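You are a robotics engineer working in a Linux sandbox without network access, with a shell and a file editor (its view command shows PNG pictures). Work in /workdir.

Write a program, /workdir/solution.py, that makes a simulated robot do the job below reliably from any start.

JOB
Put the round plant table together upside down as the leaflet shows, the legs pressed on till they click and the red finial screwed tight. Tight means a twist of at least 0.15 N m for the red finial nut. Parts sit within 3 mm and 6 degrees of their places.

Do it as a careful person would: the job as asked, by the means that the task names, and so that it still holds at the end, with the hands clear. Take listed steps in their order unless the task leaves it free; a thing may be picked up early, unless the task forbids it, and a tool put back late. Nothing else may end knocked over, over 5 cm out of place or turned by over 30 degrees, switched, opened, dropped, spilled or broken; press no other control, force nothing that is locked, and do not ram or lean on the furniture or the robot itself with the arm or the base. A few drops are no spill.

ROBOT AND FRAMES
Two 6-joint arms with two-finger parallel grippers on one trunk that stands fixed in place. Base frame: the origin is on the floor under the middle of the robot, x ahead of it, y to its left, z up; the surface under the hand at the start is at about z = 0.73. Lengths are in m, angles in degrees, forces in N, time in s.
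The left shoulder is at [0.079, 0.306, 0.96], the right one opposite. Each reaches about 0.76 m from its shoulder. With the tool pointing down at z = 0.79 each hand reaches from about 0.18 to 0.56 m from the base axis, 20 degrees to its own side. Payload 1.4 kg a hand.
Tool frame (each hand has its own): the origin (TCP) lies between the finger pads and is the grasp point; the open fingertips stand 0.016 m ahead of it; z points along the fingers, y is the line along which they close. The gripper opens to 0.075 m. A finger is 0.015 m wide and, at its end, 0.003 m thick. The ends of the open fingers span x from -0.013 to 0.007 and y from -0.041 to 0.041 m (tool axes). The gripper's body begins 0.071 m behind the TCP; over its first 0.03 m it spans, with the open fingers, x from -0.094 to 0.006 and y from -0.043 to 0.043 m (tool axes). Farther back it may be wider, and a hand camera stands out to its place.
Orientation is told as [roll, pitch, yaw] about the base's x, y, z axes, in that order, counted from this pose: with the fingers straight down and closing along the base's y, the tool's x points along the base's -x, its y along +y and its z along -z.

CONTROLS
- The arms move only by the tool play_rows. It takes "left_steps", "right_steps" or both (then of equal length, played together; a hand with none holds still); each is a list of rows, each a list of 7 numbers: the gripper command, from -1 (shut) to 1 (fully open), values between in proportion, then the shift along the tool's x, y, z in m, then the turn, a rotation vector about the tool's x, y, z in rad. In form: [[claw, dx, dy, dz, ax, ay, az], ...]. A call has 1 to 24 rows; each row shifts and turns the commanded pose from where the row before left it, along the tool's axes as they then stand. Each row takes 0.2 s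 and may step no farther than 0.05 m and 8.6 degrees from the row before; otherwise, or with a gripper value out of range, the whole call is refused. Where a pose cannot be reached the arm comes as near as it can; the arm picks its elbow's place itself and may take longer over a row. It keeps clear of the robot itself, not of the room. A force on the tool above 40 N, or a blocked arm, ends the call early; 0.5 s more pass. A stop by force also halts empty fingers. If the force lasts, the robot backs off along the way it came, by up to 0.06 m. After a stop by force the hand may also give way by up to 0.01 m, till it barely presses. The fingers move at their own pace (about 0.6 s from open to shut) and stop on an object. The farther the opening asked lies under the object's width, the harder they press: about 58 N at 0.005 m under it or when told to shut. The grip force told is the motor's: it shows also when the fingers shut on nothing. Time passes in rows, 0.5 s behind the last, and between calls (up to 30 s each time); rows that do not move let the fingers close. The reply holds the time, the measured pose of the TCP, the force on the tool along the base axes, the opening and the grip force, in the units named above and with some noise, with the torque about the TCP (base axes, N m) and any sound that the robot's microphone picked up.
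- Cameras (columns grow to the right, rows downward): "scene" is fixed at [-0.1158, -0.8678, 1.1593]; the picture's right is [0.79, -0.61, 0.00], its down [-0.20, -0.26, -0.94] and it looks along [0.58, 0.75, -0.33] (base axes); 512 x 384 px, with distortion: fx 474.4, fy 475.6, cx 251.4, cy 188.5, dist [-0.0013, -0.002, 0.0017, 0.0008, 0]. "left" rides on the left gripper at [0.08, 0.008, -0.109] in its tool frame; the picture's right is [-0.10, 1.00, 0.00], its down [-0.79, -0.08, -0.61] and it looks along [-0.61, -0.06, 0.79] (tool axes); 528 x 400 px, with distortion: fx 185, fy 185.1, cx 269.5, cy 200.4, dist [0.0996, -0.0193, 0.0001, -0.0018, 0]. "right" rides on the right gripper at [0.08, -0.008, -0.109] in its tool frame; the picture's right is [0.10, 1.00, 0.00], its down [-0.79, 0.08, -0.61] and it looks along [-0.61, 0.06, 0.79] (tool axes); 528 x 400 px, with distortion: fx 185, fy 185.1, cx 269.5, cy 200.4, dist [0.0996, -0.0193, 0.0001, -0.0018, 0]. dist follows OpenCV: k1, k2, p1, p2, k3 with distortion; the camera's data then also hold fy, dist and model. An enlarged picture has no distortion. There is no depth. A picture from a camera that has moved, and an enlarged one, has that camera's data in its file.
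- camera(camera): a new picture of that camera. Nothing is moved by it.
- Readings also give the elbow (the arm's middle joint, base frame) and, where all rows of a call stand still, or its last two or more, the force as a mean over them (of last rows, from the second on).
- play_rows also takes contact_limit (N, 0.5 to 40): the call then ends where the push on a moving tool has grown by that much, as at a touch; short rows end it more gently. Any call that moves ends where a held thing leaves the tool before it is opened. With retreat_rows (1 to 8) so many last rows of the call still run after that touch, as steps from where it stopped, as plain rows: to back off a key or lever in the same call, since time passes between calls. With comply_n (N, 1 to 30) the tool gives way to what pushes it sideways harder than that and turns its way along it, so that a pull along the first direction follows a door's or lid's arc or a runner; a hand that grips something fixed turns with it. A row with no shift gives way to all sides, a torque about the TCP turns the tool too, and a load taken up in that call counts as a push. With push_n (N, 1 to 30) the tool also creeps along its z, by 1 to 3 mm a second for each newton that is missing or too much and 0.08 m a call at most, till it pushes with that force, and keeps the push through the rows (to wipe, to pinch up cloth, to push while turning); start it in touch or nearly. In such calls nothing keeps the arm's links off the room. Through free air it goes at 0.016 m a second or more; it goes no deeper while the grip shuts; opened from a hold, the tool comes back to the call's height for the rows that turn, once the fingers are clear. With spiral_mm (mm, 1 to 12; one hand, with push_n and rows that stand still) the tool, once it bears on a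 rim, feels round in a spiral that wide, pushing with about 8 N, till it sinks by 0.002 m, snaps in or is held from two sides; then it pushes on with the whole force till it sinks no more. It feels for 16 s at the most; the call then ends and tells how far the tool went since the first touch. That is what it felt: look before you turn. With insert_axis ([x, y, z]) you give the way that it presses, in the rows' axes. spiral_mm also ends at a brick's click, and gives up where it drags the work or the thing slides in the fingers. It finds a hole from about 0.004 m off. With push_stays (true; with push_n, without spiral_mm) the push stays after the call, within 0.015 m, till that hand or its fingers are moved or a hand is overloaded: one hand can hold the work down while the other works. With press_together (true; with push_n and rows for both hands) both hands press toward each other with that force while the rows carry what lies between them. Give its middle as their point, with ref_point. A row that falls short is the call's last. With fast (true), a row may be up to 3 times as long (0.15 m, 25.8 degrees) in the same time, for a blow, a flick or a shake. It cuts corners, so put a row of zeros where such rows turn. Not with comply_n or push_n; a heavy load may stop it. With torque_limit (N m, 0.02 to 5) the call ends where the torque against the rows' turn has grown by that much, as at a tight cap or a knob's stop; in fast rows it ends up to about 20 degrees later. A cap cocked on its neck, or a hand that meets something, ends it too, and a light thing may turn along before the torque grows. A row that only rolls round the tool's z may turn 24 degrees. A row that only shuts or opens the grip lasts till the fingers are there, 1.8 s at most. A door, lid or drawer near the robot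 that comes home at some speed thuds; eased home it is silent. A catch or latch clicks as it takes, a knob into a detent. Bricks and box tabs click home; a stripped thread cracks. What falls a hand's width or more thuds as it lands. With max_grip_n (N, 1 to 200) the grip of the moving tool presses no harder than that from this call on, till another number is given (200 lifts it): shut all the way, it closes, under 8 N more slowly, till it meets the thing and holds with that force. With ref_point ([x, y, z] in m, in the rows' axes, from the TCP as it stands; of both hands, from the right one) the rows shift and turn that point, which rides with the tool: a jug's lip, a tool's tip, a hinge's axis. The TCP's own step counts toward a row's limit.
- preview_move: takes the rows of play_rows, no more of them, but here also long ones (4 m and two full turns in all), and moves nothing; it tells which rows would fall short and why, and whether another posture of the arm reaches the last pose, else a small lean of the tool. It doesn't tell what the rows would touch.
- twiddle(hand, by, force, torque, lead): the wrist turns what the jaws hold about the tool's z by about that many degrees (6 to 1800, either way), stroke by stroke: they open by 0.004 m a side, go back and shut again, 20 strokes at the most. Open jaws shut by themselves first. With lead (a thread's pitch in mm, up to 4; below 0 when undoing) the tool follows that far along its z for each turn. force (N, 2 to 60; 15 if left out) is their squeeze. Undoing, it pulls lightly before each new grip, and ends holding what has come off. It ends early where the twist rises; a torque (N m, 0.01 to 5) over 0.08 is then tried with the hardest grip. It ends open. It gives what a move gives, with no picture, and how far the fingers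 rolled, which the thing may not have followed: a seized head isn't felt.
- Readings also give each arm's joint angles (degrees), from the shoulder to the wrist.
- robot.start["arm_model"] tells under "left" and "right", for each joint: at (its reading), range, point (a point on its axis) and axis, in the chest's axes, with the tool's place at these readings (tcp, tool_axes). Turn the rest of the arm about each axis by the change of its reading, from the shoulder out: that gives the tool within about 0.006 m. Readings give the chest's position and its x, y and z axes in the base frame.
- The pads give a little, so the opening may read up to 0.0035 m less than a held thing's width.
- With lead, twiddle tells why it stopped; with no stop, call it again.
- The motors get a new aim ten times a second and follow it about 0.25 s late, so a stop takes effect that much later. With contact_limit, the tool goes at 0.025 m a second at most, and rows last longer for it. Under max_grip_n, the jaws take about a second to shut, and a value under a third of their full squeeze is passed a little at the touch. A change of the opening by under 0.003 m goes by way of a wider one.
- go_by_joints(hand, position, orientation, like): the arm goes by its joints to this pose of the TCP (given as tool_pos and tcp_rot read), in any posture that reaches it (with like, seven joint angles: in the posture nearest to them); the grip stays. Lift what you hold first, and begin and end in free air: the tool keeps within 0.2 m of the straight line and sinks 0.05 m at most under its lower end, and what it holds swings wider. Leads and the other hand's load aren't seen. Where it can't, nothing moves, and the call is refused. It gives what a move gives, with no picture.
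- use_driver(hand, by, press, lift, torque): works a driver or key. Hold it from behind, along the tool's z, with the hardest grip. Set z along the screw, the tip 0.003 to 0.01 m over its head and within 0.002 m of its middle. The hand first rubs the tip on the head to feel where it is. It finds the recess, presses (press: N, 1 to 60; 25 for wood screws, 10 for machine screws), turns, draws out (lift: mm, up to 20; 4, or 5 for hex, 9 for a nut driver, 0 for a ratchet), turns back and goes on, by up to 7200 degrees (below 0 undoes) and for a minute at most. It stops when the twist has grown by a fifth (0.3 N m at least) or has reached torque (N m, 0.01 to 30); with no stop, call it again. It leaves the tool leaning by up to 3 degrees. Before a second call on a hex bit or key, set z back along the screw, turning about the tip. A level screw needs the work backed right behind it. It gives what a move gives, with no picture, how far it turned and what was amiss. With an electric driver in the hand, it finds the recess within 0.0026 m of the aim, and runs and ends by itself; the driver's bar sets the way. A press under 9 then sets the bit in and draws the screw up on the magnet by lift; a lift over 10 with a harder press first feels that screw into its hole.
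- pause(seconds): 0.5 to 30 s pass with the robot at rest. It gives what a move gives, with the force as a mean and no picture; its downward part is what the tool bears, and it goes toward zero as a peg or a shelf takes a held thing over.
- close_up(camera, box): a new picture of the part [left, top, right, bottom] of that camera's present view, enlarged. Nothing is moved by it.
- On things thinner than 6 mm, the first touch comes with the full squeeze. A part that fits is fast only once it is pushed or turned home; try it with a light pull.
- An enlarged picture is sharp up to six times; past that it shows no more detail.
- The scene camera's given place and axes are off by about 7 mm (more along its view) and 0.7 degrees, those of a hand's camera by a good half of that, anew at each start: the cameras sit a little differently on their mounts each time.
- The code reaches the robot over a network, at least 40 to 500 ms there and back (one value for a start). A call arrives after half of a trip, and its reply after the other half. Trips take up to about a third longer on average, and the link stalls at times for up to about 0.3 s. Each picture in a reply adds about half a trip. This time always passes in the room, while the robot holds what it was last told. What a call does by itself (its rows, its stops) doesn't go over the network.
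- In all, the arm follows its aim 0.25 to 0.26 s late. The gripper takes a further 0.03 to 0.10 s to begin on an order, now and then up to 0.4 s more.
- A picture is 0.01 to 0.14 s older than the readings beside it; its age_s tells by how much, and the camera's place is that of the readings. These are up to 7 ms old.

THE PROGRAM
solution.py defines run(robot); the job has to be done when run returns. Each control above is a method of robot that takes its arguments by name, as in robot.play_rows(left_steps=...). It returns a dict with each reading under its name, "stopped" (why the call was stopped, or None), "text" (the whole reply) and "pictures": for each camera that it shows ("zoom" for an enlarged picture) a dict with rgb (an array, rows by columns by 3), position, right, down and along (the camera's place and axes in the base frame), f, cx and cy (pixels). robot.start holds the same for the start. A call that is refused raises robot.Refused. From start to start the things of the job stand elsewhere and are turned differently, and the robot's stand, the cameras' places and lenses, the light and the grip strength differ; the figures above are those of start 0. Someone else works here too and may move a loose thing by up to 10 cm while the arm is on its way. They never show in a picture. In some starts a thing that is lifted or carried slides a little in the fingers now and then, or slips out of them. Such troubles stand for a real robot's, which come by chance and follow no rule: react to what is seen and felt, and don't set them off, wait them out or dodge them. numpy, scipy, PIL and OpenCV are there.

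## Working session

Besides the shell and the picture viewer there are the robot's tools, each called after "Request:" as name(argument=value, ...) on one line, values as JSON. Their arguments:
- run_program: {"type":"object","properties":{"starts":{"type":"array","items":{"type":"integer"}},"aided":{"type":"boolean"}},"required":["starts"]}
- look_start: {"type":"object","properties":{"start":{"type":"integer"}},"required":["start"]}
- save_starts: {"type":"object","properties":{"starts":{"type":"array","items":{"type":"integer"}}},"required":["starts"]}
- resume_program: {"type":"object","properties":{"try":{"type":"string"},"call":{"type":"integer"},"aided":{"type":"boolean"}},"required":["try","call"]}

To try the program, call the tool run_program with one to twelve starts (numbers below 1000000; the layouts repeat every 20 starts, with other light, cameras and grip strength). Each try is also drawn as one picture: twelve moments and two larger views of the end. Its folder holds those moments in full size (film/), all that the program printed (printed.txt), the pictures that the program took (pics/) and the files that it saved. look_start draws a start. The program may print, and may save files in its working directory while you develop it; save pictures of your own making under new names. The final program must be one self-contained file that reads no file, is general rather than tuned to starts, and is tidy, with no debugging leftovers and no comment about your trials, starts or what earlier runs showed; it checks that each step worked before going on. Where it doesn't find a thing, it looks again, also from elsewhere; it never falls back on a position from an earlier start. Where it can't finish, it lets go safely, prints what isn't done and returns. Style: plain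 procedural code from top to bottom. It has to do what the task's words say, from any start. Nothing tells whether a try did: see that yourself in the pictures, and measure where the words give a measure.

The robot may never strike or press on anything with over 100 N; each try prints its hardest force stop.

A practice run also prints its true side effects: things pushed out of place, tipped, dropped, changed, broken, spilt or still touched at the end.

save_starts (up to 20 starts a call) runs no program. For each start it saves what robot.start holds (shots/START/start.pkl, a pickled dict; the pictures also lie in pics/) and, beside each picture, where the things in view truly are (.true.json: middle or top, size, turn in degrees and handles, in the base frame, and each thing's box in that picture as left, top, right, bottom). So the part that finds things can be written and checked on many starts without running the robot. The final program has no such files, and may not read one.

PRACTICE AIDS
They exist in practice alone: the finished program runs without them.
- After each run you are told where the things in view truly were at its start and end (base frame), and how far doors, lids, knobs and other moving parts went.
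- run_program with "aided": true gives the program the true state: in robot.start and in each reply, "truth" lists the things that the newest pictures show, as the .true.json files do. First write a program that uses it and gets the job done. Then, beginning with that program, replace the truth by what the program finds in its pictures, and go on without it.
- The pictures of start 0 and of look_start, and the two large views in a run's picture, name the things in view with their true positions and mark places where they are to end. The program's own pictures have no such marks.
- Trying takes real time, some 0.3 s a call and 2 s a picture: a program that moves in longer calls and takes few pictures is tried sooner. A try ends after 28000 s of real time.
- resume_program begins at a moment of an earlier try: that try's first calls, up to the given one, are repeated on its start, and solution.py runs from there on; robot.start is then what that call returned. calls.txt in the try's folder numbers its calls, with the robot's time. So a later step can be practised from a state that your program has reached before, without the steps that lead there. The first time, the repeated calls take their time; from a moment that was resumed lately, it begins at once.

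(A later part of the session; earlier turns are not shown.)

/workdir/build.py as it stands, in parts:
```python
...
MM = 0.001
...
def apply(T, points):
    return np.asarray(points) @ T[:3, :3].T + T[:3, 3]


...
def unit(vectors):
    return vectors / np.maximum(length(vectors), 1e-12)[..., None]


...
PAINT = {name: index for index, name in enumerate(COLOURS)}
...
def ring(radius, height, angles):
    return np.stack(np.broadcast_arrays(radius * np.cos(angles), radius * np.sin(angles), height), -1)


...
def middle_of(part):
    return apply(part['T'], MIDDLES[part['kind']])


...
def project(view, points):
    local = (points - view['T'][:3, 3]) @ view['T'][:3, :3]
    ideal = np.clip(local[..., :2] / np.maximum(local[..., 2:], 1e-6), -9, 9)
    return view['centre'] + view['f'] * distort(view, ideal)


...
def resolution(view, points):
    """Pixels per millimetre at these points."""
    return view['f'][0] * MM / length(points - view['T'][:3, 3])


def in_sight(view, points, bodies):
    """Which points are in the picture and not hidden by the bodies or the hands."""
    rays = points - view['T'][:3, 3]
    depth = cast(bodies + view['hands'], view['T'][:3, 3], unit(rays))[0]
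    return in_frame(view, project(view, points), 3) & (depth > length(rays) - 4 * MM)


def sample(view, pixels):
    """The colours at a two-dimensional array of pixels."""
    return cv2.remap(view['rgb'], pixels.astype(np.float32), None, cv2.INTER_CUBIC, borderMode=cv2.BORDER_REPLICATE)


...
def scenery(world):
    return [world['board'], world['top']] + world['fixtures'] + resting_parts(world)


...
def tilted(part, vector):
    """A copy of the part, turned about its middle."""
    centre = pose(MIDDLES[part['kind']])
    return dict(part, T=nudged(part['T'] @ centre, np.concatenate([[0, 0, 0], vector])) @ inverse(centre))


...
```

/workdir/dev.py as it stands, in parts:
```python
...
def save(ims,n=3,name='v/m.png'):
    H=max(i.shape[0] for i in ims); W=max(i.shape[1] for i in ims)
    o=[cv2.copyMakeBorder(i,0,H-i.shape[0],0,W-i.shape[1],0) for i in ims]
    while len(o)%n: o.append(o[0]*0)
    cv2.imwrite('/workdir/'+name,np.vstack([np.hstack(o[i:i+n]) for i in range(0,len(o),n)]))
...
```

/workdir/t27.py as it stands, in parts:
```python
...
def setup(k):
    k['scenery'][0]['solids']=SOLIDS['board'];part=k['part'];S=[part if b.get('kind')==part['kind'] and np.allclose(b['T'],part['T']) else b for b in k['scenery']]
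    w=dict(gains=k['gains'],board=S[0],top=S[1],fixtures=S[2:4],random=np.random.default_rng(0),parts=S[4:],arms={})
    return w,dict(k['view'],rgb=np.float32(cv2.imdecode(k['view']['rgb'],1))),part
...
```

```bash
cd /workdir; export OMP_NUM_THREADS=1; cat > t37.py <<'E'
from t27 import *
# visible side faces of lying rails (and ends of lying feet): hole statistics
ims=[];angles=np.linspace(0,2*np.pi,12,endpoint=False)
for k in K:
    f=k['best']
    if f['kind']!='rail' or not k['truth'] or not f['good']: continue
    if abs(f['T'][2,2])>0.7 and len(sys.argv)<2: continue
    w,v,p=setup(k)
    eye=v['T'][:3,3]
    g=f if f['T'][:3,2]@(eye-middle_of(f))<0 else tilted(f,np.pi*f['T'][:3,0])
    c=-g['T'][:3,2]@unit(eye-middle_of(f))
    o=[]
    for s in g['solids'][1:]:
        R=apply(g['T'],s['middle']+ring(s['radii'][1]*np.array([[0.55],[1.5]]),0.0,angles))
        a=sample(v,project(v,R)).mean(-1)+5
        o.append('%3.0f/%3.0f  l%5.2f sd %.2f/%.2f'%(np.median(a[0]),np.median(a[1]),np.log(np.median(a[1])/np.median(a[0])),np.log(a[0]).std(),np.log(a[1]).std()))
    print(len(ims),k['name'],'cos %.2f res %.1f'%(c,resolution(v,middle_of(f))),*o,sep=' | ')
    G=np.stack(np.meshgrid(np.arange(-50,50,.33),np.arange(-10,10,.33),[0],indexing='xy'),-1)[:,:,0]*MM
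    im=sample(v,project(v,apply(g['T'],G)))[...,::-1];im=np.ascontiguousarray((im*110/np.median(im[20:40])).clip(0,255).astype(np.uint8))
    cv2.putText(im,str(len(ims)),(140,14),0,.5,(0,255,0));ims.append(im)
save(ims,4)
E
python3 t37.py
```

```text
0 | 17:22:96 | cos 0.03 res 3.0 |  89/ 82  l-0.09 sd 0.05/0.08 |  80/ 66  l-0.19 sd 0.08/0.28
1 | 17:22:114 | cos 0.24 res 3.0 |  66/ 69  l 0.04 sd 0.23/0.34 |  39/ 48  l 0.20 sd 0.14/0.08
2 | 17:22:117 | cos 0.47 res 3.0 |  53/ 52  l-0.02 sd 0.02/0.06 |  53/ 53  l 0.00 sd 0.04/0.06
3 | 17:22:135 | cos 0.45 res 3.1 |  42/ 41  l-0.04 sd 0.02/0.05 |  50/ 49  l-0.01 sd 0.04/0.09
4 | 17:28:60 | cos 0.32 res 3.0 |  21/ 38  l 0.59 sd 0.19/0.13 |  47/ 53  l 0.12 sd 0.09/0.08
5 | 17:28:64 | cos 0.48 res 3.0 |  36/ 35  l-0.04 sd 0.05/0.07 |  34/ 34  l 0.00 sd 0.07/0.08
6 | 17:34:40 | cos 0.03 res 2.9 |  83/ 79  l-0.04 sd 0.05/0.12 |  75/ 58  l-0.26 sd 0.32/0.28
7 | 17:34:69 | cos 0.06 res 2.4 |  73/ 74  l 0.02 sd 0.03/0.06 |  83/ 81  l-0.02 sd 0.07/0.09
8 | 18:42:20 | cos 0.20 res 3.0 |  41/ 54  l 0.28 sd 0.15/0.08 |  25/ 44  l 0.56 sd 0.09/0.12
9 | 18:42:23 | cos 0.04 res 2.8 |  78/ 79  l 0.02 sd 0.04/0.08 |  79/ 79  l-0.00 sd 0.05/0.12
10 | 18:43:30 | cos 0.09 res 2.7 |  57/ 57  l 0.01 sd 0.07/0.10 |  72/ 74  l 0.02 sd 0.03/0.07
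11 | 18:43:37 | cos 0.05 res 2.3 |  83/ 84  l 0.01 sd 0.03/0.02 |  77/ 77  l 0.00 sd 0.03/0.03
12 | 18:43:40 | cos 0.03 res 3.1 |  76/ 76  l 0.01 sd 0.03/0.06 |  68/ 73  l 0.08 sd 0.04/0.06
13 | 18:45:16 | cos 0.01 res 3.1 |  49/ 55  l 0.12 sd 0.07/0.13 |  58/ 62  l 0.07 sd 0.05/0.17
14 | 18:45:19 | cos 0.04 res 3.0 |  57/ 58  l 0.01 sd 0.05/0.34 |  58/ 56  l-0.04 sd 0.09/0.08
15 | 18:54:12 | cos 0.47 res 3.1 |  43/ 43  l-0.00 sd 0.14/0.06 |  44/ 40  l-0.09 sd 0.13/0.07
16 | 18:54:15 | cos 0.56 res 2.2 |  17/ 34  l 0.68 sd 0.25/0.10 |  31/ 33  l 0.07 sd 0.20/0.15
17 | 18:55:27 | cos 0.31 res 2.5 |  35/ 42  l 0.20 sd 0.12/0.15 |  25/ 25  l 0.01 sd 0.29/0.15
18 | 18:59:9 | cos 0.42 res 2.3 |   8/ 15  l 0.60 sd 0.19/0.25 |  32/ 22  l-0.37 sd 0.08/0.20
19 | 20:19:19 | cos 0.38 res 2.5 |  42/ 35  l-0.19 sd 0.15/0.10 |  35/ 25  l-0.31 sd 0.11/0.22
20 | 20:19:110 | cos 0.62 res 3.1 |  34/ 32  l-0.07 sd 0.17/0.05 |  23/ 22  l-0.07 sd 0.18/0.27
21 | 20:19:119 | cos 0.55 res 3.3 |  37/ 33  l-0.13 sd 0.14/0.08 |  26/ 23  l-0.14 sd 0.16/0.13
22 | 20:19:122 | cos 0.03 res 3.0 |  44/ 51  l 0.16 sd 0.08/0.09 |  53/ 51  l-0.03 sd 0.08/0.09
23 | 20:19:166 | cos 0.56 res 3.1 |  37/ 29  l-0.25 sd 0.12/0.09 |  28/ 23  l-0.21 sd 0.14/0.12
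24 | 20:19:172 | cos 0.52 res 3.2 |  40/ 33  l-0.19 sd 0.13/0.06 |  31/ 26  l-0.17 sd 0.14/0.16
25 | 20:19:175 | cos 0.62 res 3.1 |  35/ 30  l-0.16 sd 0.18/0.09 |  25/ 21  l-0.16 sd 0.18/0.21
26 | 20:19:183 | cos 0.56 res 3.3 |  39/ 33  l-0.16 sd 0.15/0.06 |  25/ 24  l-0.08 sd 0.17/0.07
27 | 20:19:186 | cos 0.63 res 3.1 |  35/ 32  l-0.08 sd 0.20/0.08 |  24/ 22  l-0.10 sd 0.19/0.09
28 | 20:19:194 | cos 0.58 res 3.2 |  40/ 34  l-0.16 sd 0.15/0.06 |  26/ 23  l-0.10 sd 0.21/0.08
29 | 20:19:197 | cos 0.64 res 3.1 |  37/ 32  l-0.13 sd 0.25/0.05 |  23/ 23  l 0.00 sd 0.22/0.13
30 | 20:19:204 | cos 0.56 res 3.3 |  38/ 33  l-0.16 sd 0.13/0.06 |  25/ 23  l-0.05 sd 0.18/0.05
31 | 20:19:207 | cos 0.62 res 3.1 |  39/ 34  l-0.15 sd 0.21/0.04 |  24/ 23  l-0.03 sd 0.19/0.12
32 | 20:19:214 | cos 0.57 res 3.2 |  39/ 34  l-0.13 sd 0.17/0.08 |  24/ 25  l 0.07 sd 0.18/0.09
33 | 20:19:217 | cos 0.02 res 2.6 |  62/ 61  l-0.01 sd 0.05/0.11 |  54/ 55  l 0.02 sd 0.07/0.09
34 | 20:19:240 | cos 0.50 res 3.0 |  16/ 34  l 0.72 sd 0.31/0.05 |  24/ 47  l 0.69 sd 0.32/0.06
35 | 20:19:243 | cos 0.16 res 3.0 |  51/ 49  l-0.04 sd 0.03/0.05 |  54/ 54  l-0.00 sd 0.03/0.03
36 | 20:19:255 | cos 0.47 res 3.0 |  13/ 43  l 1.23 sd 0.45/0.04 |  10/ 47  l 1.52 sd 0.54/0.03
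37 | 20:19:279 | cos 0.04 res 3.0 |  52/ 53  l 0.01 sd 0.04/0.06 |  54/ 52  l-0.03 sd 0.03/0.05
38 | 20:19:287 | cos 0.45 res 3.1 |   6/  8  l 0.25 sd 0.13/0.22 |  10/ 22  l 0.79 sd 0.35/0.12
39 | 20:19:292 | cos 0.03 res 2.8 |  59/ 62  l 0.05 sd 0.03/0.04 |  45/ 46  l 0.02 sd 0.06/0.10
40 | 20:19:314 | cos 0.44 res 3.0 |  45/ 46  l 0.02 sd 0.03/0.04 |  53/ 52  l-0.03 sd 0.02/0.07
```

View /workdir/v/m.png

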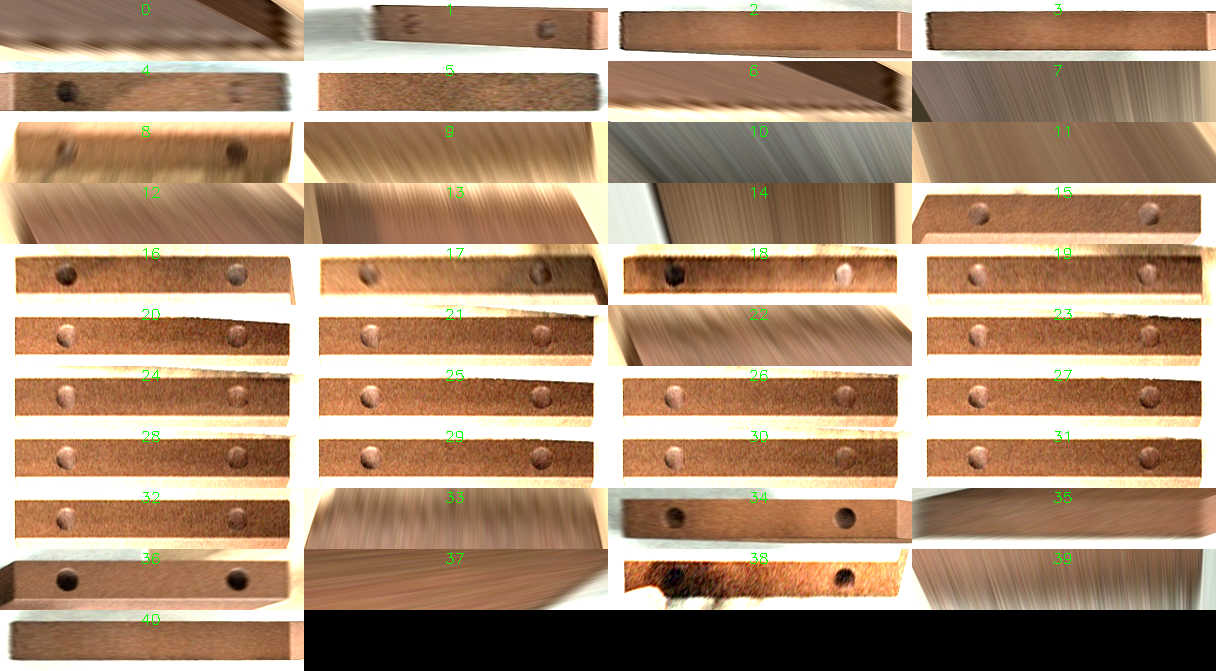

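```bash
cd /workdir; export OMP_NUM_THREADS=1; cat > t37.py <<'E'
from t27 import *
ims=[];angles=np.linspace(0,2*np.pi,12,endpoint=False);rows=[]
for k in K:
    f=k['best']
    if f['kind'] not in sys.argv[1] or not k['truth'] or not f['good']: continue
    if f['kind']=='rail' and k['name']>'20:19:19' and k['name']<'20:19:22': continue
    w,v,p=setup(k)
    eye=v['T'][:3,3]
    g=f if f['T'][:3,2]@(eye-middle_of(f))<0 else tilted(f,np.pi*f['T'][:3,0])
    c=-g['T'][:3,2]@unit(eye-middle_of(f))
    if c<0.15: continue
    for s in [s for s in g['solids'] if s['paint']==PAINT['hole']]:
        R=apply(g['T'],s['middle']+ring(s['radii'][1]*np.array([[0.35],[0.55],[0.75],[1.5]]),0.0,angles))
        if not in_sight(v,R[0],[b for b in scenery(w) if b is not p]).all(): continue
        a=np.log(sample(v,project(v,R)).mean(-1)+5);d=a[:3].mean(0)-np.median(a[3])
        G=np.stack(np.meshgrid(np.arange(-12,12,.4),np.arange(-12,12,.4),[0],indexing='xy'),-1)[:,:,0]*MM+s['middle']
        im=sample(v,project(v,apply(g['T'],G)))[...,::-1];im=np.ascontiguousarray((im*110/np.median(im[20:40])).clip(0,255).astype(np.uint8))
        rows.append((np.sqrt((d**2).mean()),-np.median(d),im))
rows.sort(key=lambda r:r[0])
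for r,m,im in rows:
    cv2.putText(im,'%d'%(r*100),(0,10),0,.4,(0,255,0));cv2.putText(im,'%d'%(m*100),(0,58),0,.4,(255,0,0));ims.append(im)
save(ims,20,'v/%s.png'%sys.argv[1])
E
python3 t37.py rail; python3 t37.py footnut; python3 -c "
import cv2,numpy as np
cv2.imwrite('v/m.png',np.vstack([cv2.imread('v/rail.png'),cv2.imread('v/footnut.png')]))"
```

```text
(no output)
```

View /workdir/v/m.png

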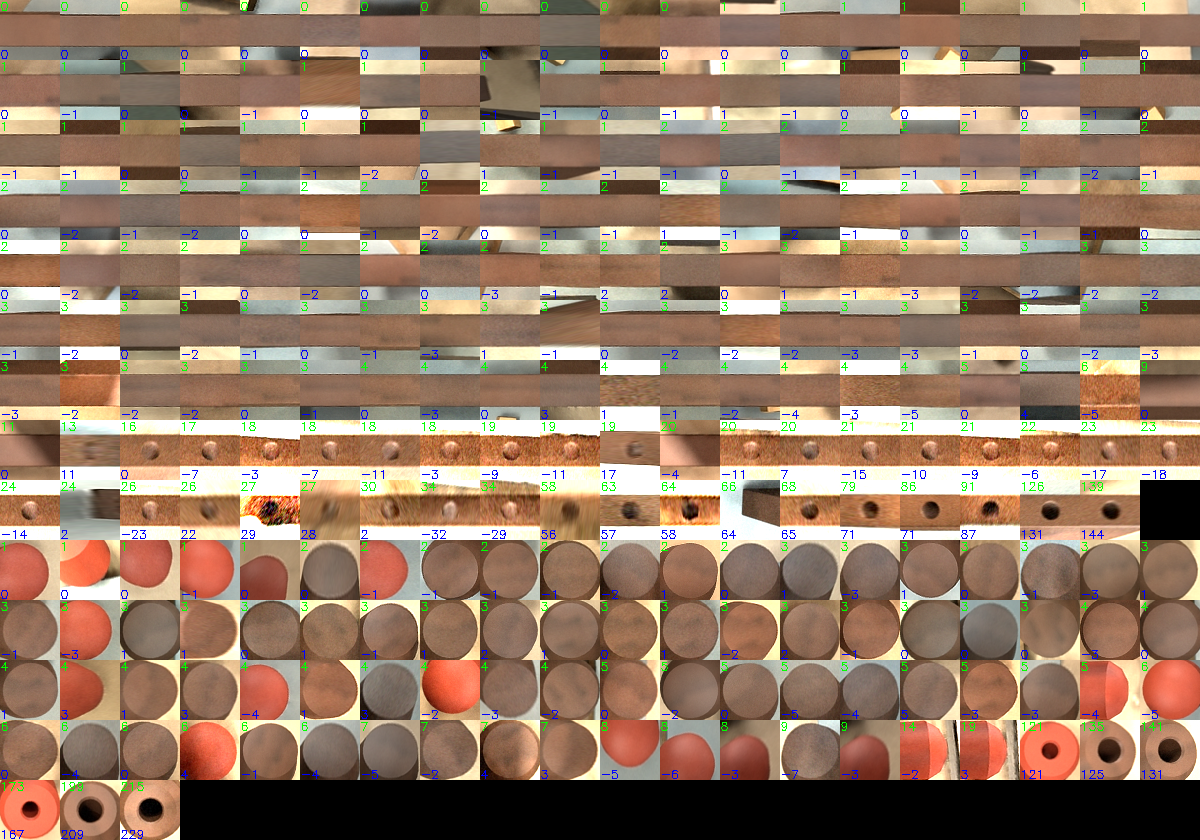

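```bash
cd /workdir; export OMP_NUM_THREADS=1; cp -r src src_020; sed -i 's/d=a\[:3\].mean(0)-np.median(a\[3\])$/d=np.minimum(abs(a[:3].mean(0)-np.median(a[3])),abs(a[:3].mean(0)-a[3]))/' t37.py; grep -n "d=np.min" t37.py | head -2; sed -i 's/^for r,m,im in rows:/for r,m,im in [r for r in rows if r[0]>0.035]:/' t37.py; python3 t37.py rail; python3 t37.py footnut; python3 -c "
import cv2,numpy as np
cv2.imwrite('v/m.png',np.vstack([cv2.imread('v/rail.png'),cv2.imread('v/footnut.png')]))"; sed -n '/^def clearance/,$p' src/d_arm.py
```

```text
15:        a=np.log(sample(v,project(v,R)).mean(-1)+5);d=np.minimum(abs(a[:3].mean(0)-np.median(a[3])),abs(a[:3].mean(0)-a[3]))
def clearance(arm, postures, points, bodies):
    """For each posture, how far the tool's points, the wrist and the forearm stay from the bodies."""
    frames = joint_frames(arm, postures)
    bones = np.concatenate([spread_out(frames[2], np.linspace(0.3, 1, 5)[:, None] * LINKS[3]),
                            spread_out(frames[3], np.array([(0.074, 0, 0.06), (0.04, 0, 0.04)]))], 1)
    found = distances(bodies, np.concatenate([bones, spread_out(hand_pose(arm, postures), points)], 1))
    # The robot keeps off its own stand by its readings, so these have to be clear of it as well.
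    as_read = distances([dict(solids=STAND, T=np.eye(4), berth=7 * MM)], spread_out(frames[-1], points), floor=0)
    return np.minimum(found[:, :bones.shape[1]].min(1) - 0.038, np.minimum(found.min(1), as_read.min(1)))


def between(start, goal, step):
    count = max(2, int(length((goal - start) * LEVERS) / step) + 2)
    return start + np.linspace(0, 1, count)[:, None] * (goal - start)


def find_path(world, arm, goal):
    """Postures that lead to the goal well clear of everything: the shortest way through ever wider samples."""
    start, points, bodies = arm['angles'], carried_points(arm), obstacles(world, arm)
    ends = np.array([start, goal])
    at_ends = clearance(arm, ends, points, bodies)

    def free(postures, margin):
        away = length((postures[:, None] - ends) * LEVERS)
        needed = np.minimum(margin, (at_ends - 1.5 * MM + 0.1 * away).min(1))
        return clearance(arm, postures, points, bodies) >= needed

    random = np.random.default_rng(0)
    for count, scatter, margin in ((0, 0, 0.018), (40, 0.04, 0.018), (60, 0.09, 0.016), (100, 0.16, 0.010)):
        samples = start + random.uniform(-0.2, 1.2, (count, 1)).clip(0, 1) * (goal - start)
        samples += (random.normal(size=(count, 6)) * [0.6, 1, 1, 0.5, 0.3, 0.3] - [0, 0.8, 0.5, 0, 0, 0]) * scatter / LEVERS
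        nodes = np.vstack([ends, samples.clip(LOWEST, HIGHEST)])
        nodes = nodes[free(nodes, margin)]
        costs, cleared = length((nodes[:, None] - nodes) * LEVERS) + 0.02, set()
        for _ in range(count + 1):
            total, previous = dijkstra(costs, indices=1, return_predecessors=True)
            if np.isinf(total[0]):
                break
            way = [0]
            while way[-1] != 1:
                way.append(previous[way[-1]])
            for a, b in zip(way, way[1:]):
                if (a, b) not in cleared and not free(between(nodes[a], nodes[b], 0.015), margin).all():
                    costs[a, b] = costs[b, a] = np.inf
                    break
                cleared.add((a, b))
            else:
                return list(nodes[way[1:]])
    raise Setback('no clear way for the %s arm' % arm['name'])


# ------------------------------------------------------------------------------------------------ moving the arms

def take_reply(world, reply):
    for arm in world['arms'].values():
        read_arm(arm, reply)
        if arm['held'] and 'snap' in reply['text']:
            arm['held']['clicked'] = True
    return reply


def reset_aim(world, arm):
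    """Makes the arm's commanded pose known, by ordering it to where it stands."""
    R = arm['read'][:3, :3] @ turn(np.pi * Y)
    angles = np.array([np.arctan2(R[2, 1], R[2, 2]), -np.arcsin(R[2, 0]), np.arctan2(R[1, 0], R[0, 0])]) / DEG
    like = np.insert(arm['angles'] * arm['signs'] / DEG + [0, 0, 90, 0, 90, 0], 2, 0)
    arm['aim'] = arm['angles']
    take_reply(world, world['robot'].go_by_joints(hand=arm['name'], position=arm['read'][:3, 3].tolist(),
                                                  orientation=angles.tolist(), like=like.tolist()))


def play(world, arm, aims, opening=None, pace=0.04, **options):
    """Leads the motors' aim through these postures, at up to pace metres a row."""
    if opening is not None:
        arm['claw'] = float(np.clip(2 * opening / FULL_OPENING - 1, -1, 1))
    steps = []
    for start, goal in zip([arm['aim'], *aims], aims):
        fine = joint_frames(arm, start + np.linspace(0, 1, 9)[:, None] * (goal - start))[-1]
        twists = np.array([twist_between(a, b) for a, b in zip(fine, fine[1:])])
        count = 1 + int(8 * max(length(twists[:, :3]).max(), length(twists[:, 3:]).max() * 0.31) / pace)
        steps += [start + (goal - start) * (k + 1) / count for k in range(count)]
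    for first in range(0, len(steps), 24):
        batch = steps[first:first + 24]
        poses = joint_frames(arm, np.array([arm['aim'], *batch]))[-1]
        rows = [[arm['claw'], *twist_between(np.eye(4), step).tolist()] for step in inverse(poses[:-1]) @ poses[1:]]
        reply = take_reply(world, world['robot'].play_rows(**{arm['name'] + '_steps': rows}, **options))
        arm['aim'] = batch[-1]
        stopped = reply['stopped'] or 'out of reach' * ('out of reach' in reply['text'])
        if stopped:
            reset_aim(world, arm)
        if arm['held'] and arm['opening'] < 4 * MM:
            lost, arm['held'] = arm['held'], None
            forget(world, lost)
            raise Setback('the %s slipped out of the fingers' % lost['kind'])
        if stopped:
            raise Stop('the %s arm was %s' % (arm['name'], stopped))


def led_aims(arm, postures):
    """Aims for going through these postures: they lead each joint by what its friction holds back."""
    aims, lead = [], 0.7 * (arm['aim'] - arm['angles']).clip(*arm['leads']) + 0.3 * arm['leads'].mean(0)
    for start, goal in zip([arm['angles'], *postures], postures):
        lead = np.where(np.abs(goal - start) > 0.02 * DEG, np.where(goal > start, arm['leads'][1], arm['leads'][0]), lead)
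        aims.append(goal + lead)
    return np.array(aims)


def follow(world, arm, postures, opening=None, pace=0.04):
    """Moves through these postures in free air, and learns by how much the aim has to lead each joint either way."""
    play(world, arm, led_aims(arm, postures), opening, pace)
    lead = (arm['aim'] - arm['angles']).clip(-2 * FRICTION, 2 * FRICTION)
    for row, way in enumerate((-1, 1)):
        tried = way * lead > np.minimum(way * arm['leads'][row] - 0.01 * DEG, np.where(way * arm['moved'] > 0.1 * DEG, 0, 1))
        arm['leads'][row] += 0.5 * tried * (lead - arm['leads'][row])


def travel(world, arm, goal, opening=None):
    follow(world, arm, find_path(world, arm, goal) + [goal], opening)


def reach(arm, T):
    posture = posture_for(arm, T)
    if room_in_joints(posture) < -0.5 * DEG:
        raise Setback('out of the %s arm\'s reach' % arm['name'])
    return posture


def glide(world, arm, T, opening=None, pace=0.015):
    """Moves the hand along a straight line."""
    start = hand_pose(arm)
    twist = twist_between(start, T)
    shares = [*np.linspace(0, 1, 2 + int(length(twist[:3]) / 0.02))[1:], 1]
    follow(world, arm, [reach(arm, nudged(start, share * twist)) for share in shares], opening, pace)


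def home_in(world, arm, T, points, tolerance_mm, steps, way=-Z):
    """Inches the hand towards T till these points of the tool are within the tolerance (across a way down, in height).

    A joint never moves without a little jerk, so each step moves only the joints that are worth it.
    """
    across, height = np.array(tolerance_mm) * MM
    scale = np.diag([1 / across, 1 / across, 1 / height]) @ (np.eye(3) + np.outer(way + Z, Z))

    def miss(angles):
        hand = hand_pose(arm, angles)
        off = (apply(T, points) - apply(hand, points)) @ scale.T / np.sqrt(len(points))
        return np.concatenate([off.ravel(), twist_between(hand, T)[3:] * 0.02 / across])

    for step in range(steps + 1):
        now = miss(arm['angles'])
        note('  home', step, apply(hand_pose(arm), points[0]) - apply(T, points[0]), length(now), (arm['angles'] - posture_for(arm, T))[None] / DEG)  # DEV
        if length(now) < 1 or step == steps:
            return length(now)
        rates = np.column_stack([now - miss(arm['angles'] + 0.001 * joint) for joint in np.eye(6)]) / 0.001
        moves = [np.linalg.pinv(rates * used) @ now * used for used in itertools.product((0, 1), repeat=6) if any(used)]
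        move = min(moves, key=lambda move: np.sum((now - rates @ move) ** 2) + np.sum((rates * JERKS * (move != 0)) ** 2))
        follow(world, arm, [arm['angles'] + move])


def bear(world, arm, postures, forces, point, pace=0.02, **options):
    """Moves through the postures while a point of the tool bears on what it touches with these forces.

    The joints are springs, so a force is had by leading the aim beyond the posture.
    """
    frames = joint_frames(arm, np.array(postures))
    rates = jacobian(frames, spread_out(frames[-1], point[None])[:, 0])[:, :3]
    torques = np.einsum('ni,nij->nj', np.broadcast_to(forces, (len(postures), 3)), rates)
    play(world, arm, led_aims(arm, postures) + torques / STIFFNESS, pace=pace, **options)


def set_fingers(world, arm, opening):
    play(world, arm, [arm['aim']], opening)


def ease(world, arm, opening=None):
    """Takes the load off the joints, and then opens the fingers if that is asked."""
    play(world, arm, [arm['angles'] + arm['leads'].mean(0)], pace=0.02)
    if opening:
        set_fingers(world, arm, opening)
```

View /workdir/v/m.png

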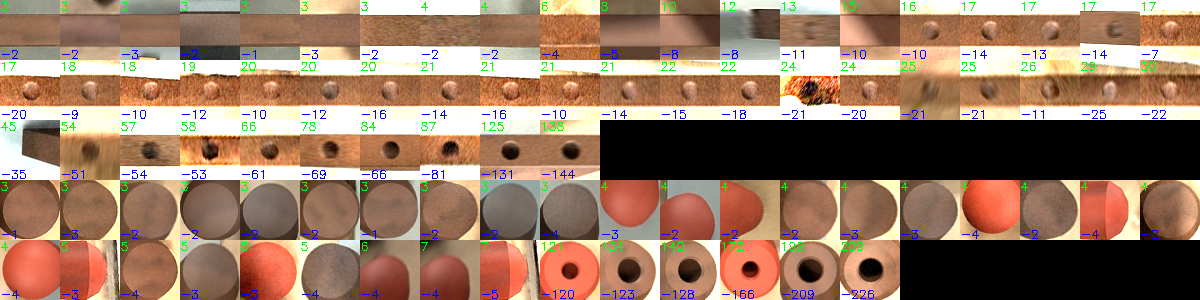

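```bash
cd /workdir; sed -n '1,/^def clearance/p' src/d_arm.py; cat t35.py | head -30; cat t14.py; cat ed.py
```

```text
# ----------------------------------------------------------------------------------------------- the arms' model

JOINT_AXES = (2, 1, 1, 1, 2, 0)
LINKS = np.array([(0, 0, 0), (0.02, 0, 0), (0, 0, 0.264), (0.245, 0, 0.06), (0.074, 0, 0), (0, 0, 0)])
TOOL = pose((0.1661, 0, -0.0438), turn(90 * DEG * Y))
LOWEST = np.array([-110, -60, -62, -85, -80, -114]) * DEG
HIGHEST = np.array([110, 114, 78, 85, 80, 114]) * DEG
LEVERS = np.array([0.45, 0.45, 0.4, 0.25, 0.18, 0.1])
FRICTION = np.array([0.2, 0.8, 0.55, 0.5, 0.6, 0.35]) * DEG
JERKS = np.array([0.04, 0.12, 0.15, 0.12, 0.1, 0.08]) * DEG
STIFFNESS = np.array([80.0, 80.0, 80.0, 10.0, 10.0, 10.0])
FULL_OPENING = 0.075

# An arm's errors, six numbers each: joint offsets, sag per N m, backlash, the base's pose, the tool's pose, and a
# rest that holds only near the present posture.
ERROR_GUESS = np.array([[0] * 6, [0, 0.08, 0.18, 0.45, 0.4, 0], [-0.15, -0.05, -0.04, -0.04, -0.08, -0.05],
                        [0] * 6, [0] * 6, [0] * 6]) * DEG
ERROR_SPREAD = np.array([[1.6 * DEG] * 6, np.array([0.01, 0.07, 0.13, 0.25, 0.3, 0.3]) * DEG, [0.05 * DEG] * 6,
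                         [8 * MM] * 3 + [DEG] * 3, [3 * MM] * 3 + [0.5 * DEG] * 3, [0.7 * MM] * 3 + [0.15 * DEG] * 3])


def joint_frames(arm, angles):
    """The frames behind each joint, and the tool's, for any number of postures."""
    frames = [np.broadcast_to(pose(arm['base']), angles.shape[:-1] + (4, 4))]
    for joint, axis in enumerate(JOINT_AXES):
        step = np.tile(pose(LINKS[joint]), angles.shape[:-1] + (1, 1))
        a, b = (axis + 1) % 3, (axis + 2) % 3
        step[..., a, a] = step[..., b, b] = np.cos(angles[..., joint])
        step[..., b, a] = np.sin(angles[..., joint])
        step[..., a, b] = -step[..., b, a]
        frames.append(frames[-1] @ step)
    return frames[1:] + [frames[-1] @ TOOL]


def jacobian(frames, point):
    """How a point on the tool shifts and turns with each joint."""
    axes = np.stack([frame[..., :3, axis] for frame, axis in zip(frames, JOINT_AXES)], -2)
    origins = np.stack([frame[..., :3, 3] for frame in frames[:6]], -2)
    return np.concatenate([np.cross(axes, point[..., None, :] - origins), axes], -1).swapaxes(-1, -2)


def joint_errors(arm, angles):
    frames = joint_frames(arm, angles)
    weights = [(1, LINKS[2] / 2, 13.0), (2, LINKS[3] / 2, 9.0), (3, LINKS[4] * 0.7, 4.5), (4, 0.06 * X, 10.0)]
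    torque = sum(-weight * jacobian(frames, (frames[link] @ [*at, 1])[..., :3])[..., 2, :] * (np.arange(6) <= link)
                 for link, at, weight in weights)
    return arm['errors'][0] + arm['errors'][1] * torque + arm['errors'][2] * arm['lash']


def mountings(arm):
    """The true poses of an arm's base and tool, each counted from where the readings have it."""
    pivot = pose(arm['base'] + [0.3, 0, -0.15])
    return nudged(pivot, arm['errors'][3]) @ inverse(pivot), nudged(np.eye(4), arm['errors'][4] + arm['errors'][5])


def hand_pose(arm, angles=None):
    """Where the hand truly is at these joint readings."""
    angles = arm['angles'] if angles is None else angles
    base, tool = mountings(arm)
    return base @ joint_frames(arm, angles + joint_errors(arm, angles))[-1] @ tool


def posture_for(arm, T):
    """The joint readings that truly bring the hand to T (one pose or many); NaN where it is too far."""
    base, tool = mountings(arm)
    wrist = inverse(base) @ T @ inverse(TOOL @ tool)
    x, y, z = np.moveaxis(wrist[..., :3, 3] - arm['base'], -1, 0)
    heading = np.arctan2(y, x)
    cos, sin = np.cos(heading)[..., None], np.sin(heading)[..., None]
    ahead, aside = cos * wrist[..., 0, :3] + sin * wrist[..., 1, :3], cos * wrist[..., 1, :3] - sin * wrist[..., 0, :3]
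    pitch = np.arctan2(-wrist[..., 2, 0], ahead[..., 0])
    out, up = np.hypot(x, y) - LINKS[1, 0] - LINKS[4, 0] * np.cos(pitch), z + LINKS[4, 0] * np.sin(pitch)
    upper, fore, span = LINKS[2, 2], length(LINKS[3]), np.hypot(out, up)
    cosine = (upper ** 2 + span ** 2 - fore ** 2) / (2 * upper * span)
    shoulder = np.pi / 2 - np.arctan2(up, out) - np.arccos(np.where(np.abs(cosine) < 1, cosine, np.nan))
    slope = np.arctan2(LINKS[3, 2], LINKS[3, 0]) - np.arctan2(up - upper * np.cos(shoulder),
                                                              out - upper * np.sin(shoulder))
    angles = np.stack([heading, shoulder, slope - shoulder, pitch - slope, np.arcsin(np.clip(aside[..., 0], -1, 1)),
                       np.arctan2(-aside[..., 2], aside[..., 1])], -1)
    return angles - joint_errors(arm, angles - arm['errors'][0])


def room_in_joints(angles):
    """How far postures are from the nearest joint limit; below zero beyond it."""
    return np.nan_to_num(np.minimum(angles - LOWEST, HIGHEST - angles), nan=-1.0).min(-1)


def error_rates(arm):
    """How the hand's true pose changes with each of the arm's errors."""
    here, steps = hand_pose(arm), np.eye(36).reshape(36, 6, 6) * 0.002
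    return np.column_stack([twist_between(here, hand_pose(dict(arm, errors=arm['errors'] + step))) / 0.002
                            for step in steps])


def learn_errors(arm, rates, T, won):
    """Takes it into the arm's calibration that a picture, with the information won, put the hand at T."""
    before = rates @ arm['doubt'] @ rates.T
    gain = arm['doubt'] @ rates.T @ np.linalg.inv(before)
    for _ in range(2):
        arm['errors'] = arm['errors'] + (gain @ twist_between(hand_pose(arm), T)).reshape(6, 6)
    doubt = arm['doubt'] - gain @ (before - np.linalg.inv(np.linalg.inv(before) + won)) @ gain.T
    arm['doubt'] = (doubt + doubt.T) / 2


def fade_rest(arm, kept):
    """Forgets a share of that part of the calibration which holds only for one posture."""
    arm['errors'][5] *= kept
    arm['doubt'][30:] *= kept
    arm['doubt'][:, 30:] *= kept
    arm['doubt'][30:, 30:] += (1 - kept ** 2) * np.diag(ERROR_SPREAD[5] ** 2)


def read_arm(arm, reply):
    """Takes over an arm's readings; its joint angles are refined by the tool's pose, which is told more finely."""
    name = arm['name']
    roll, pitch, yaw = np.array(reply[name + '_tcp_rot']) * DEG
    arm['read'] = pose(reply[name + '_tool_pos'], turn(yaw * Z) @ turn(pitch * Y) @ turn(roll * X) @ turn(np.pi * Y))
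    angles = (np.delete(reply[name + '_joint angles'], 2) - [0, 0, 90, 0, 90, 0]) * arm['signs'] * DEG
    frames = joint_frames(arm, angles)
    scale = np.repeat([12.0, 1.0], 3)
    rates = jacobian(frames, frames[-1][:3, 3]) * scale[:, None]
    angles += np.linalg.solve(rates.T @ rates + np.eye(6), rates.T @ (scale * twist_between(frames[-1], arm['read'])))
    moved = angles - arm.get('angles', angles)
    arm['lash'] = np.clip(arm['lash'] + moved / (0.15 * DEG), -1, 1)
    fade_rest(arm, np.exp(-length(moved) / 0.4))
    arm.update(angles=angles, moved=moved, opening=reply[name + '_opening'], squeeze=reply[name + '_grip_force'],
               force=np.array(reply[name + '_wrist_force']), torque=np.array(reply[name + '_ft_torque']))


def make_arm(start, name):
    side = 1 if name == 'left' else -1
    base = np.array([*start['arm_model'][name]['point'][0][:2], 0]) + start['chest position']
    arm = dict(name=name, side=side, base=base, signs=np.array([-side, 1, 1, 1, side, -side]), lash=np.zeros(6),
               errors=ERROR_GUESS.copy(), doubt=np.diag(ERROR_SPREAD.ravel() ** 2), claw=1.0, held=None,
               leads=np.array([-FRICTION, FRICTION]))
    read_arm(arm, start)
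    arm.update(aim=arm['angles'], mount=inverse(arm['read']) @ make_view(start['pictures'][name])['T'])
    learn_errors(arm, error_rates(arm), arm['read'], spread(5 * MM, 5 * DEG))
    return arm


# ------------------------------------------------------------------------------------------- keeping clear of things

def other_arm(world, arm):
    return world['arms'][HANDS[arm['name'] == 'left']]


LIMBS = [lathe('hand', [(36, -30), (36, 295)]), hull('hand', [(x, y, z + x / 4) for x in (-35, 280) for y in (-36, 36)
                                                              for z in (-36, 50)]),
         box('hand', (0, 105), (-36, 36), (-32, 95))]


def arm_bodies(arm, angles=None):
    """An arm as an obstacle, with its hand, its camera and what it holds."""
    angles = arm['angles'] if angles is None else angles
    T, frames = hand_pose(arm, angles), joint_frames(arm, angles)
    bodies = hand_bodies(T, arm['opening']) + [dict(solids=CAMERA_BOOM, T=T @ pose(arm['side'] * 8 * MM * Y))]
    bodies += [dict(solids=[limb], T=frame) for limb, frame in zip(LIMBS, frames[1:4])]
    return bodies + ([dict(arm['held'], T=T @ arm['grip'])] if arm['held'] else [])


def resting_parts(world):
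    return [part for part in world['parts'] if not any(arm['held'] is part for arm in world['arms'].values())]


def without(bodies, *left_out):
    return [body for body in bodies if not any(body is other for other in left_out)]


def scenery(world):
    return [world['board'], world['top']] + world['fixtures'] + resting_parts(world)


def obstacles(world, arm):
    return scenery(world) + world['unknown'] + [dict(body, berth=0.02) for body in arm_bodies(other_arm(world, arm))]


def distances(bodies, points, floor=BENCH_Z):
    """The distance of each point from the bench and from the bodies less their berth, up to 0.07 m."""
    flat = points.reshape(-1, 3)
    least = np.minimum(flat[:, 2] - floor, 0.07)
    for body in bodies:
        middles = np.array([solid['middle'] for solid in body['solids']])
        reach = max(length(solid['middle'] - middles.mean(0)) + solid['reach'] for solid in body['solids'])
        near = np.flatnonzero(length(flat - apply(body['T'], middles.mean(0))) < reach + 0.07)
        local = apply(inverse(body['T']), flat[near])
        for solid in body['solids'] if len(near) else []:
            close = np.abs(local[:, 2] - solid['middle'][2]) < solid['reach'] + 0.03
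            found = solid_distance(solid, local[close]) - body.get('berth', 0)
            least[near[close]] = np.minimum(least[near[close]], found)
    return least.reshape(points.shape[:-1])


def hand_points(arm, opening):
    fingers = [FINGER_POINTS[side] + side * opening / 2 * Y for side in (-1, 1)]
    return np.vstack(fingers + [PALM_POINTS, BOOM_POINTS + arm['side'] * 8 * MM * Y])


def carried_points(arm):
    """The hand as it is now, with what it holds, in the tool's frame."""
    held = [apply(arm['grip'], POINTS[arm['held']['kind']])] if arm['held'] else []
    return np.vstack([hand_points(arm, arm['opening'])] + held)


def spread_out(poses, points):
    return points @ poses[:, :3, :3].swapaxes(1, 2) + poses[:, None, :3, 3]


def clearance(arm, postures, points, bodies):
from dev import *
W=pickle.load(open('W.pkl','rb'))
def scene(s,kind,at):
    w=W[s];w['unknown']=[];w['tried']=[];w['board']['solids']=SOLIDS['board'];w.setdefault('random',np.random.default_rng(0));w['parts']=true_bodies(truths(s),w)
    for p in w['parts']:
        p['T'][2,3]+=ground_under(w,middle_of(p))[2]-points_of(p)[:,2].min() if p['kind'] not in TWINS else 0
    P=min([p for p in w['parts'] if p['kind']==kind],key=lambda p:length(middle_of(p)[:2]-at))
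    for k in KIT:
        if k==kind: break
        for p in w['parts']:
            if p['kind']==k: pl=next_place(w,p);p.update(T=w['top']['T']@pl,place=pl)
    return w,P
if __name__=='__main__':
  for a in ((5,'rail',(.68,-.33)),(5,'foot',(.67,.02)),(17,'nut',(0,0))):
    w,p=scene(*a);T,op=touches_on(p);B=without(scenery(w),p);print(a,len(T),fmt(w['fixtures'][1]['T']))
    for arm in w['arms'].values():
        q=posture_for(arm,T);ok=room_in_joints(q)>0
        for t,qq in list(zip(T[ok],q[ok]))[:400]:
            g=[]
            for back, up in ((0, 0), (0, LIFT), (STAND_OFF, 0)):
                q2=posture_for(arm,pose(up*Z)@t@pose(-back*Z))[None]
                g+=[room_in_joints(q2)[0]/DEG,clearance(arm,q2,hand_points(arm,op),B)[0]/MM]
            if ok.sum()<20 or g[1]>0 and np.random.rand()<12/ok.sum()*3: print(' ',arm['name'],fmt(t),qq/DEG//1,np.round(g))
from dev import *
W=pickle.load(open('W.pkl','rb'))
for s in dict.fromkeys(map(int,sys.argv[1:])):
    w=W[s];w['unknown']=[];w['tried']=[];w['board']['solids']=SOLIDS['board'];w.setdefault('random',np.random.default_rng(0));w['parts']=true_bodies(truths(s),w);out=[];t0=time.time()
    for p in w['parts']:
        if p['tilt']<80:
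            g=ground_under(w,points_of(p))[:,2].max()
            if p['T'][2,3]<g: p['T'][2,3]=g
    for kind in KIT:
        for p in sorted([p for p in w['parts'] if p['kind']==kind],key=lambda p:min(length(middle_of(p)-a['base']) for a in w['arms'].values())):
            pl=next_place(w,p);goal=w['top']['T']@pl;NOTES.clear();t=time.time()
            try:
                st=next_step(w,p,goal);txt=NOTES[-1][10:].replace('[0 0] ','').replace('right','R').replace('left','L')
            except Setback as e: txt='FAIL '+kind
            if len(sys.argv)==2 or 'FAIL' in txt or 'slide' in txt or txt.count('[')>3 or float(txt.split()[1])>4: print(s,fmt(middle_of(p)),txt,'%.1fs'%(time.time()-t))
            p.update(T=goal,place=pl)
    print(s,'total %.0fs'%(time.time()-t0))
def sub(p,*pairs):
    p='/workdir/src/'+p;s=open(p).read()
    for a,b in pairs:
        assert s.count(a)==1,(p,a,s.count(a))
        s=s.replace(a,b)
    open(p,'w').write(s)
def func(p,name,text):
    import re
    p='/workdir/src/'+p;s=open(p).read()
    a=s.index('\ndef '+name+'(')+1;m=re.search(r'\n\n\n(?=\S)',s[a:]);b=a+m.start()+1 if m else len(s)
    text=text.strip('\n')
    open(p,'w').write(s[:a]+text+'\n'+s[b:] if text else s[:a-2]+s[b:])
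```

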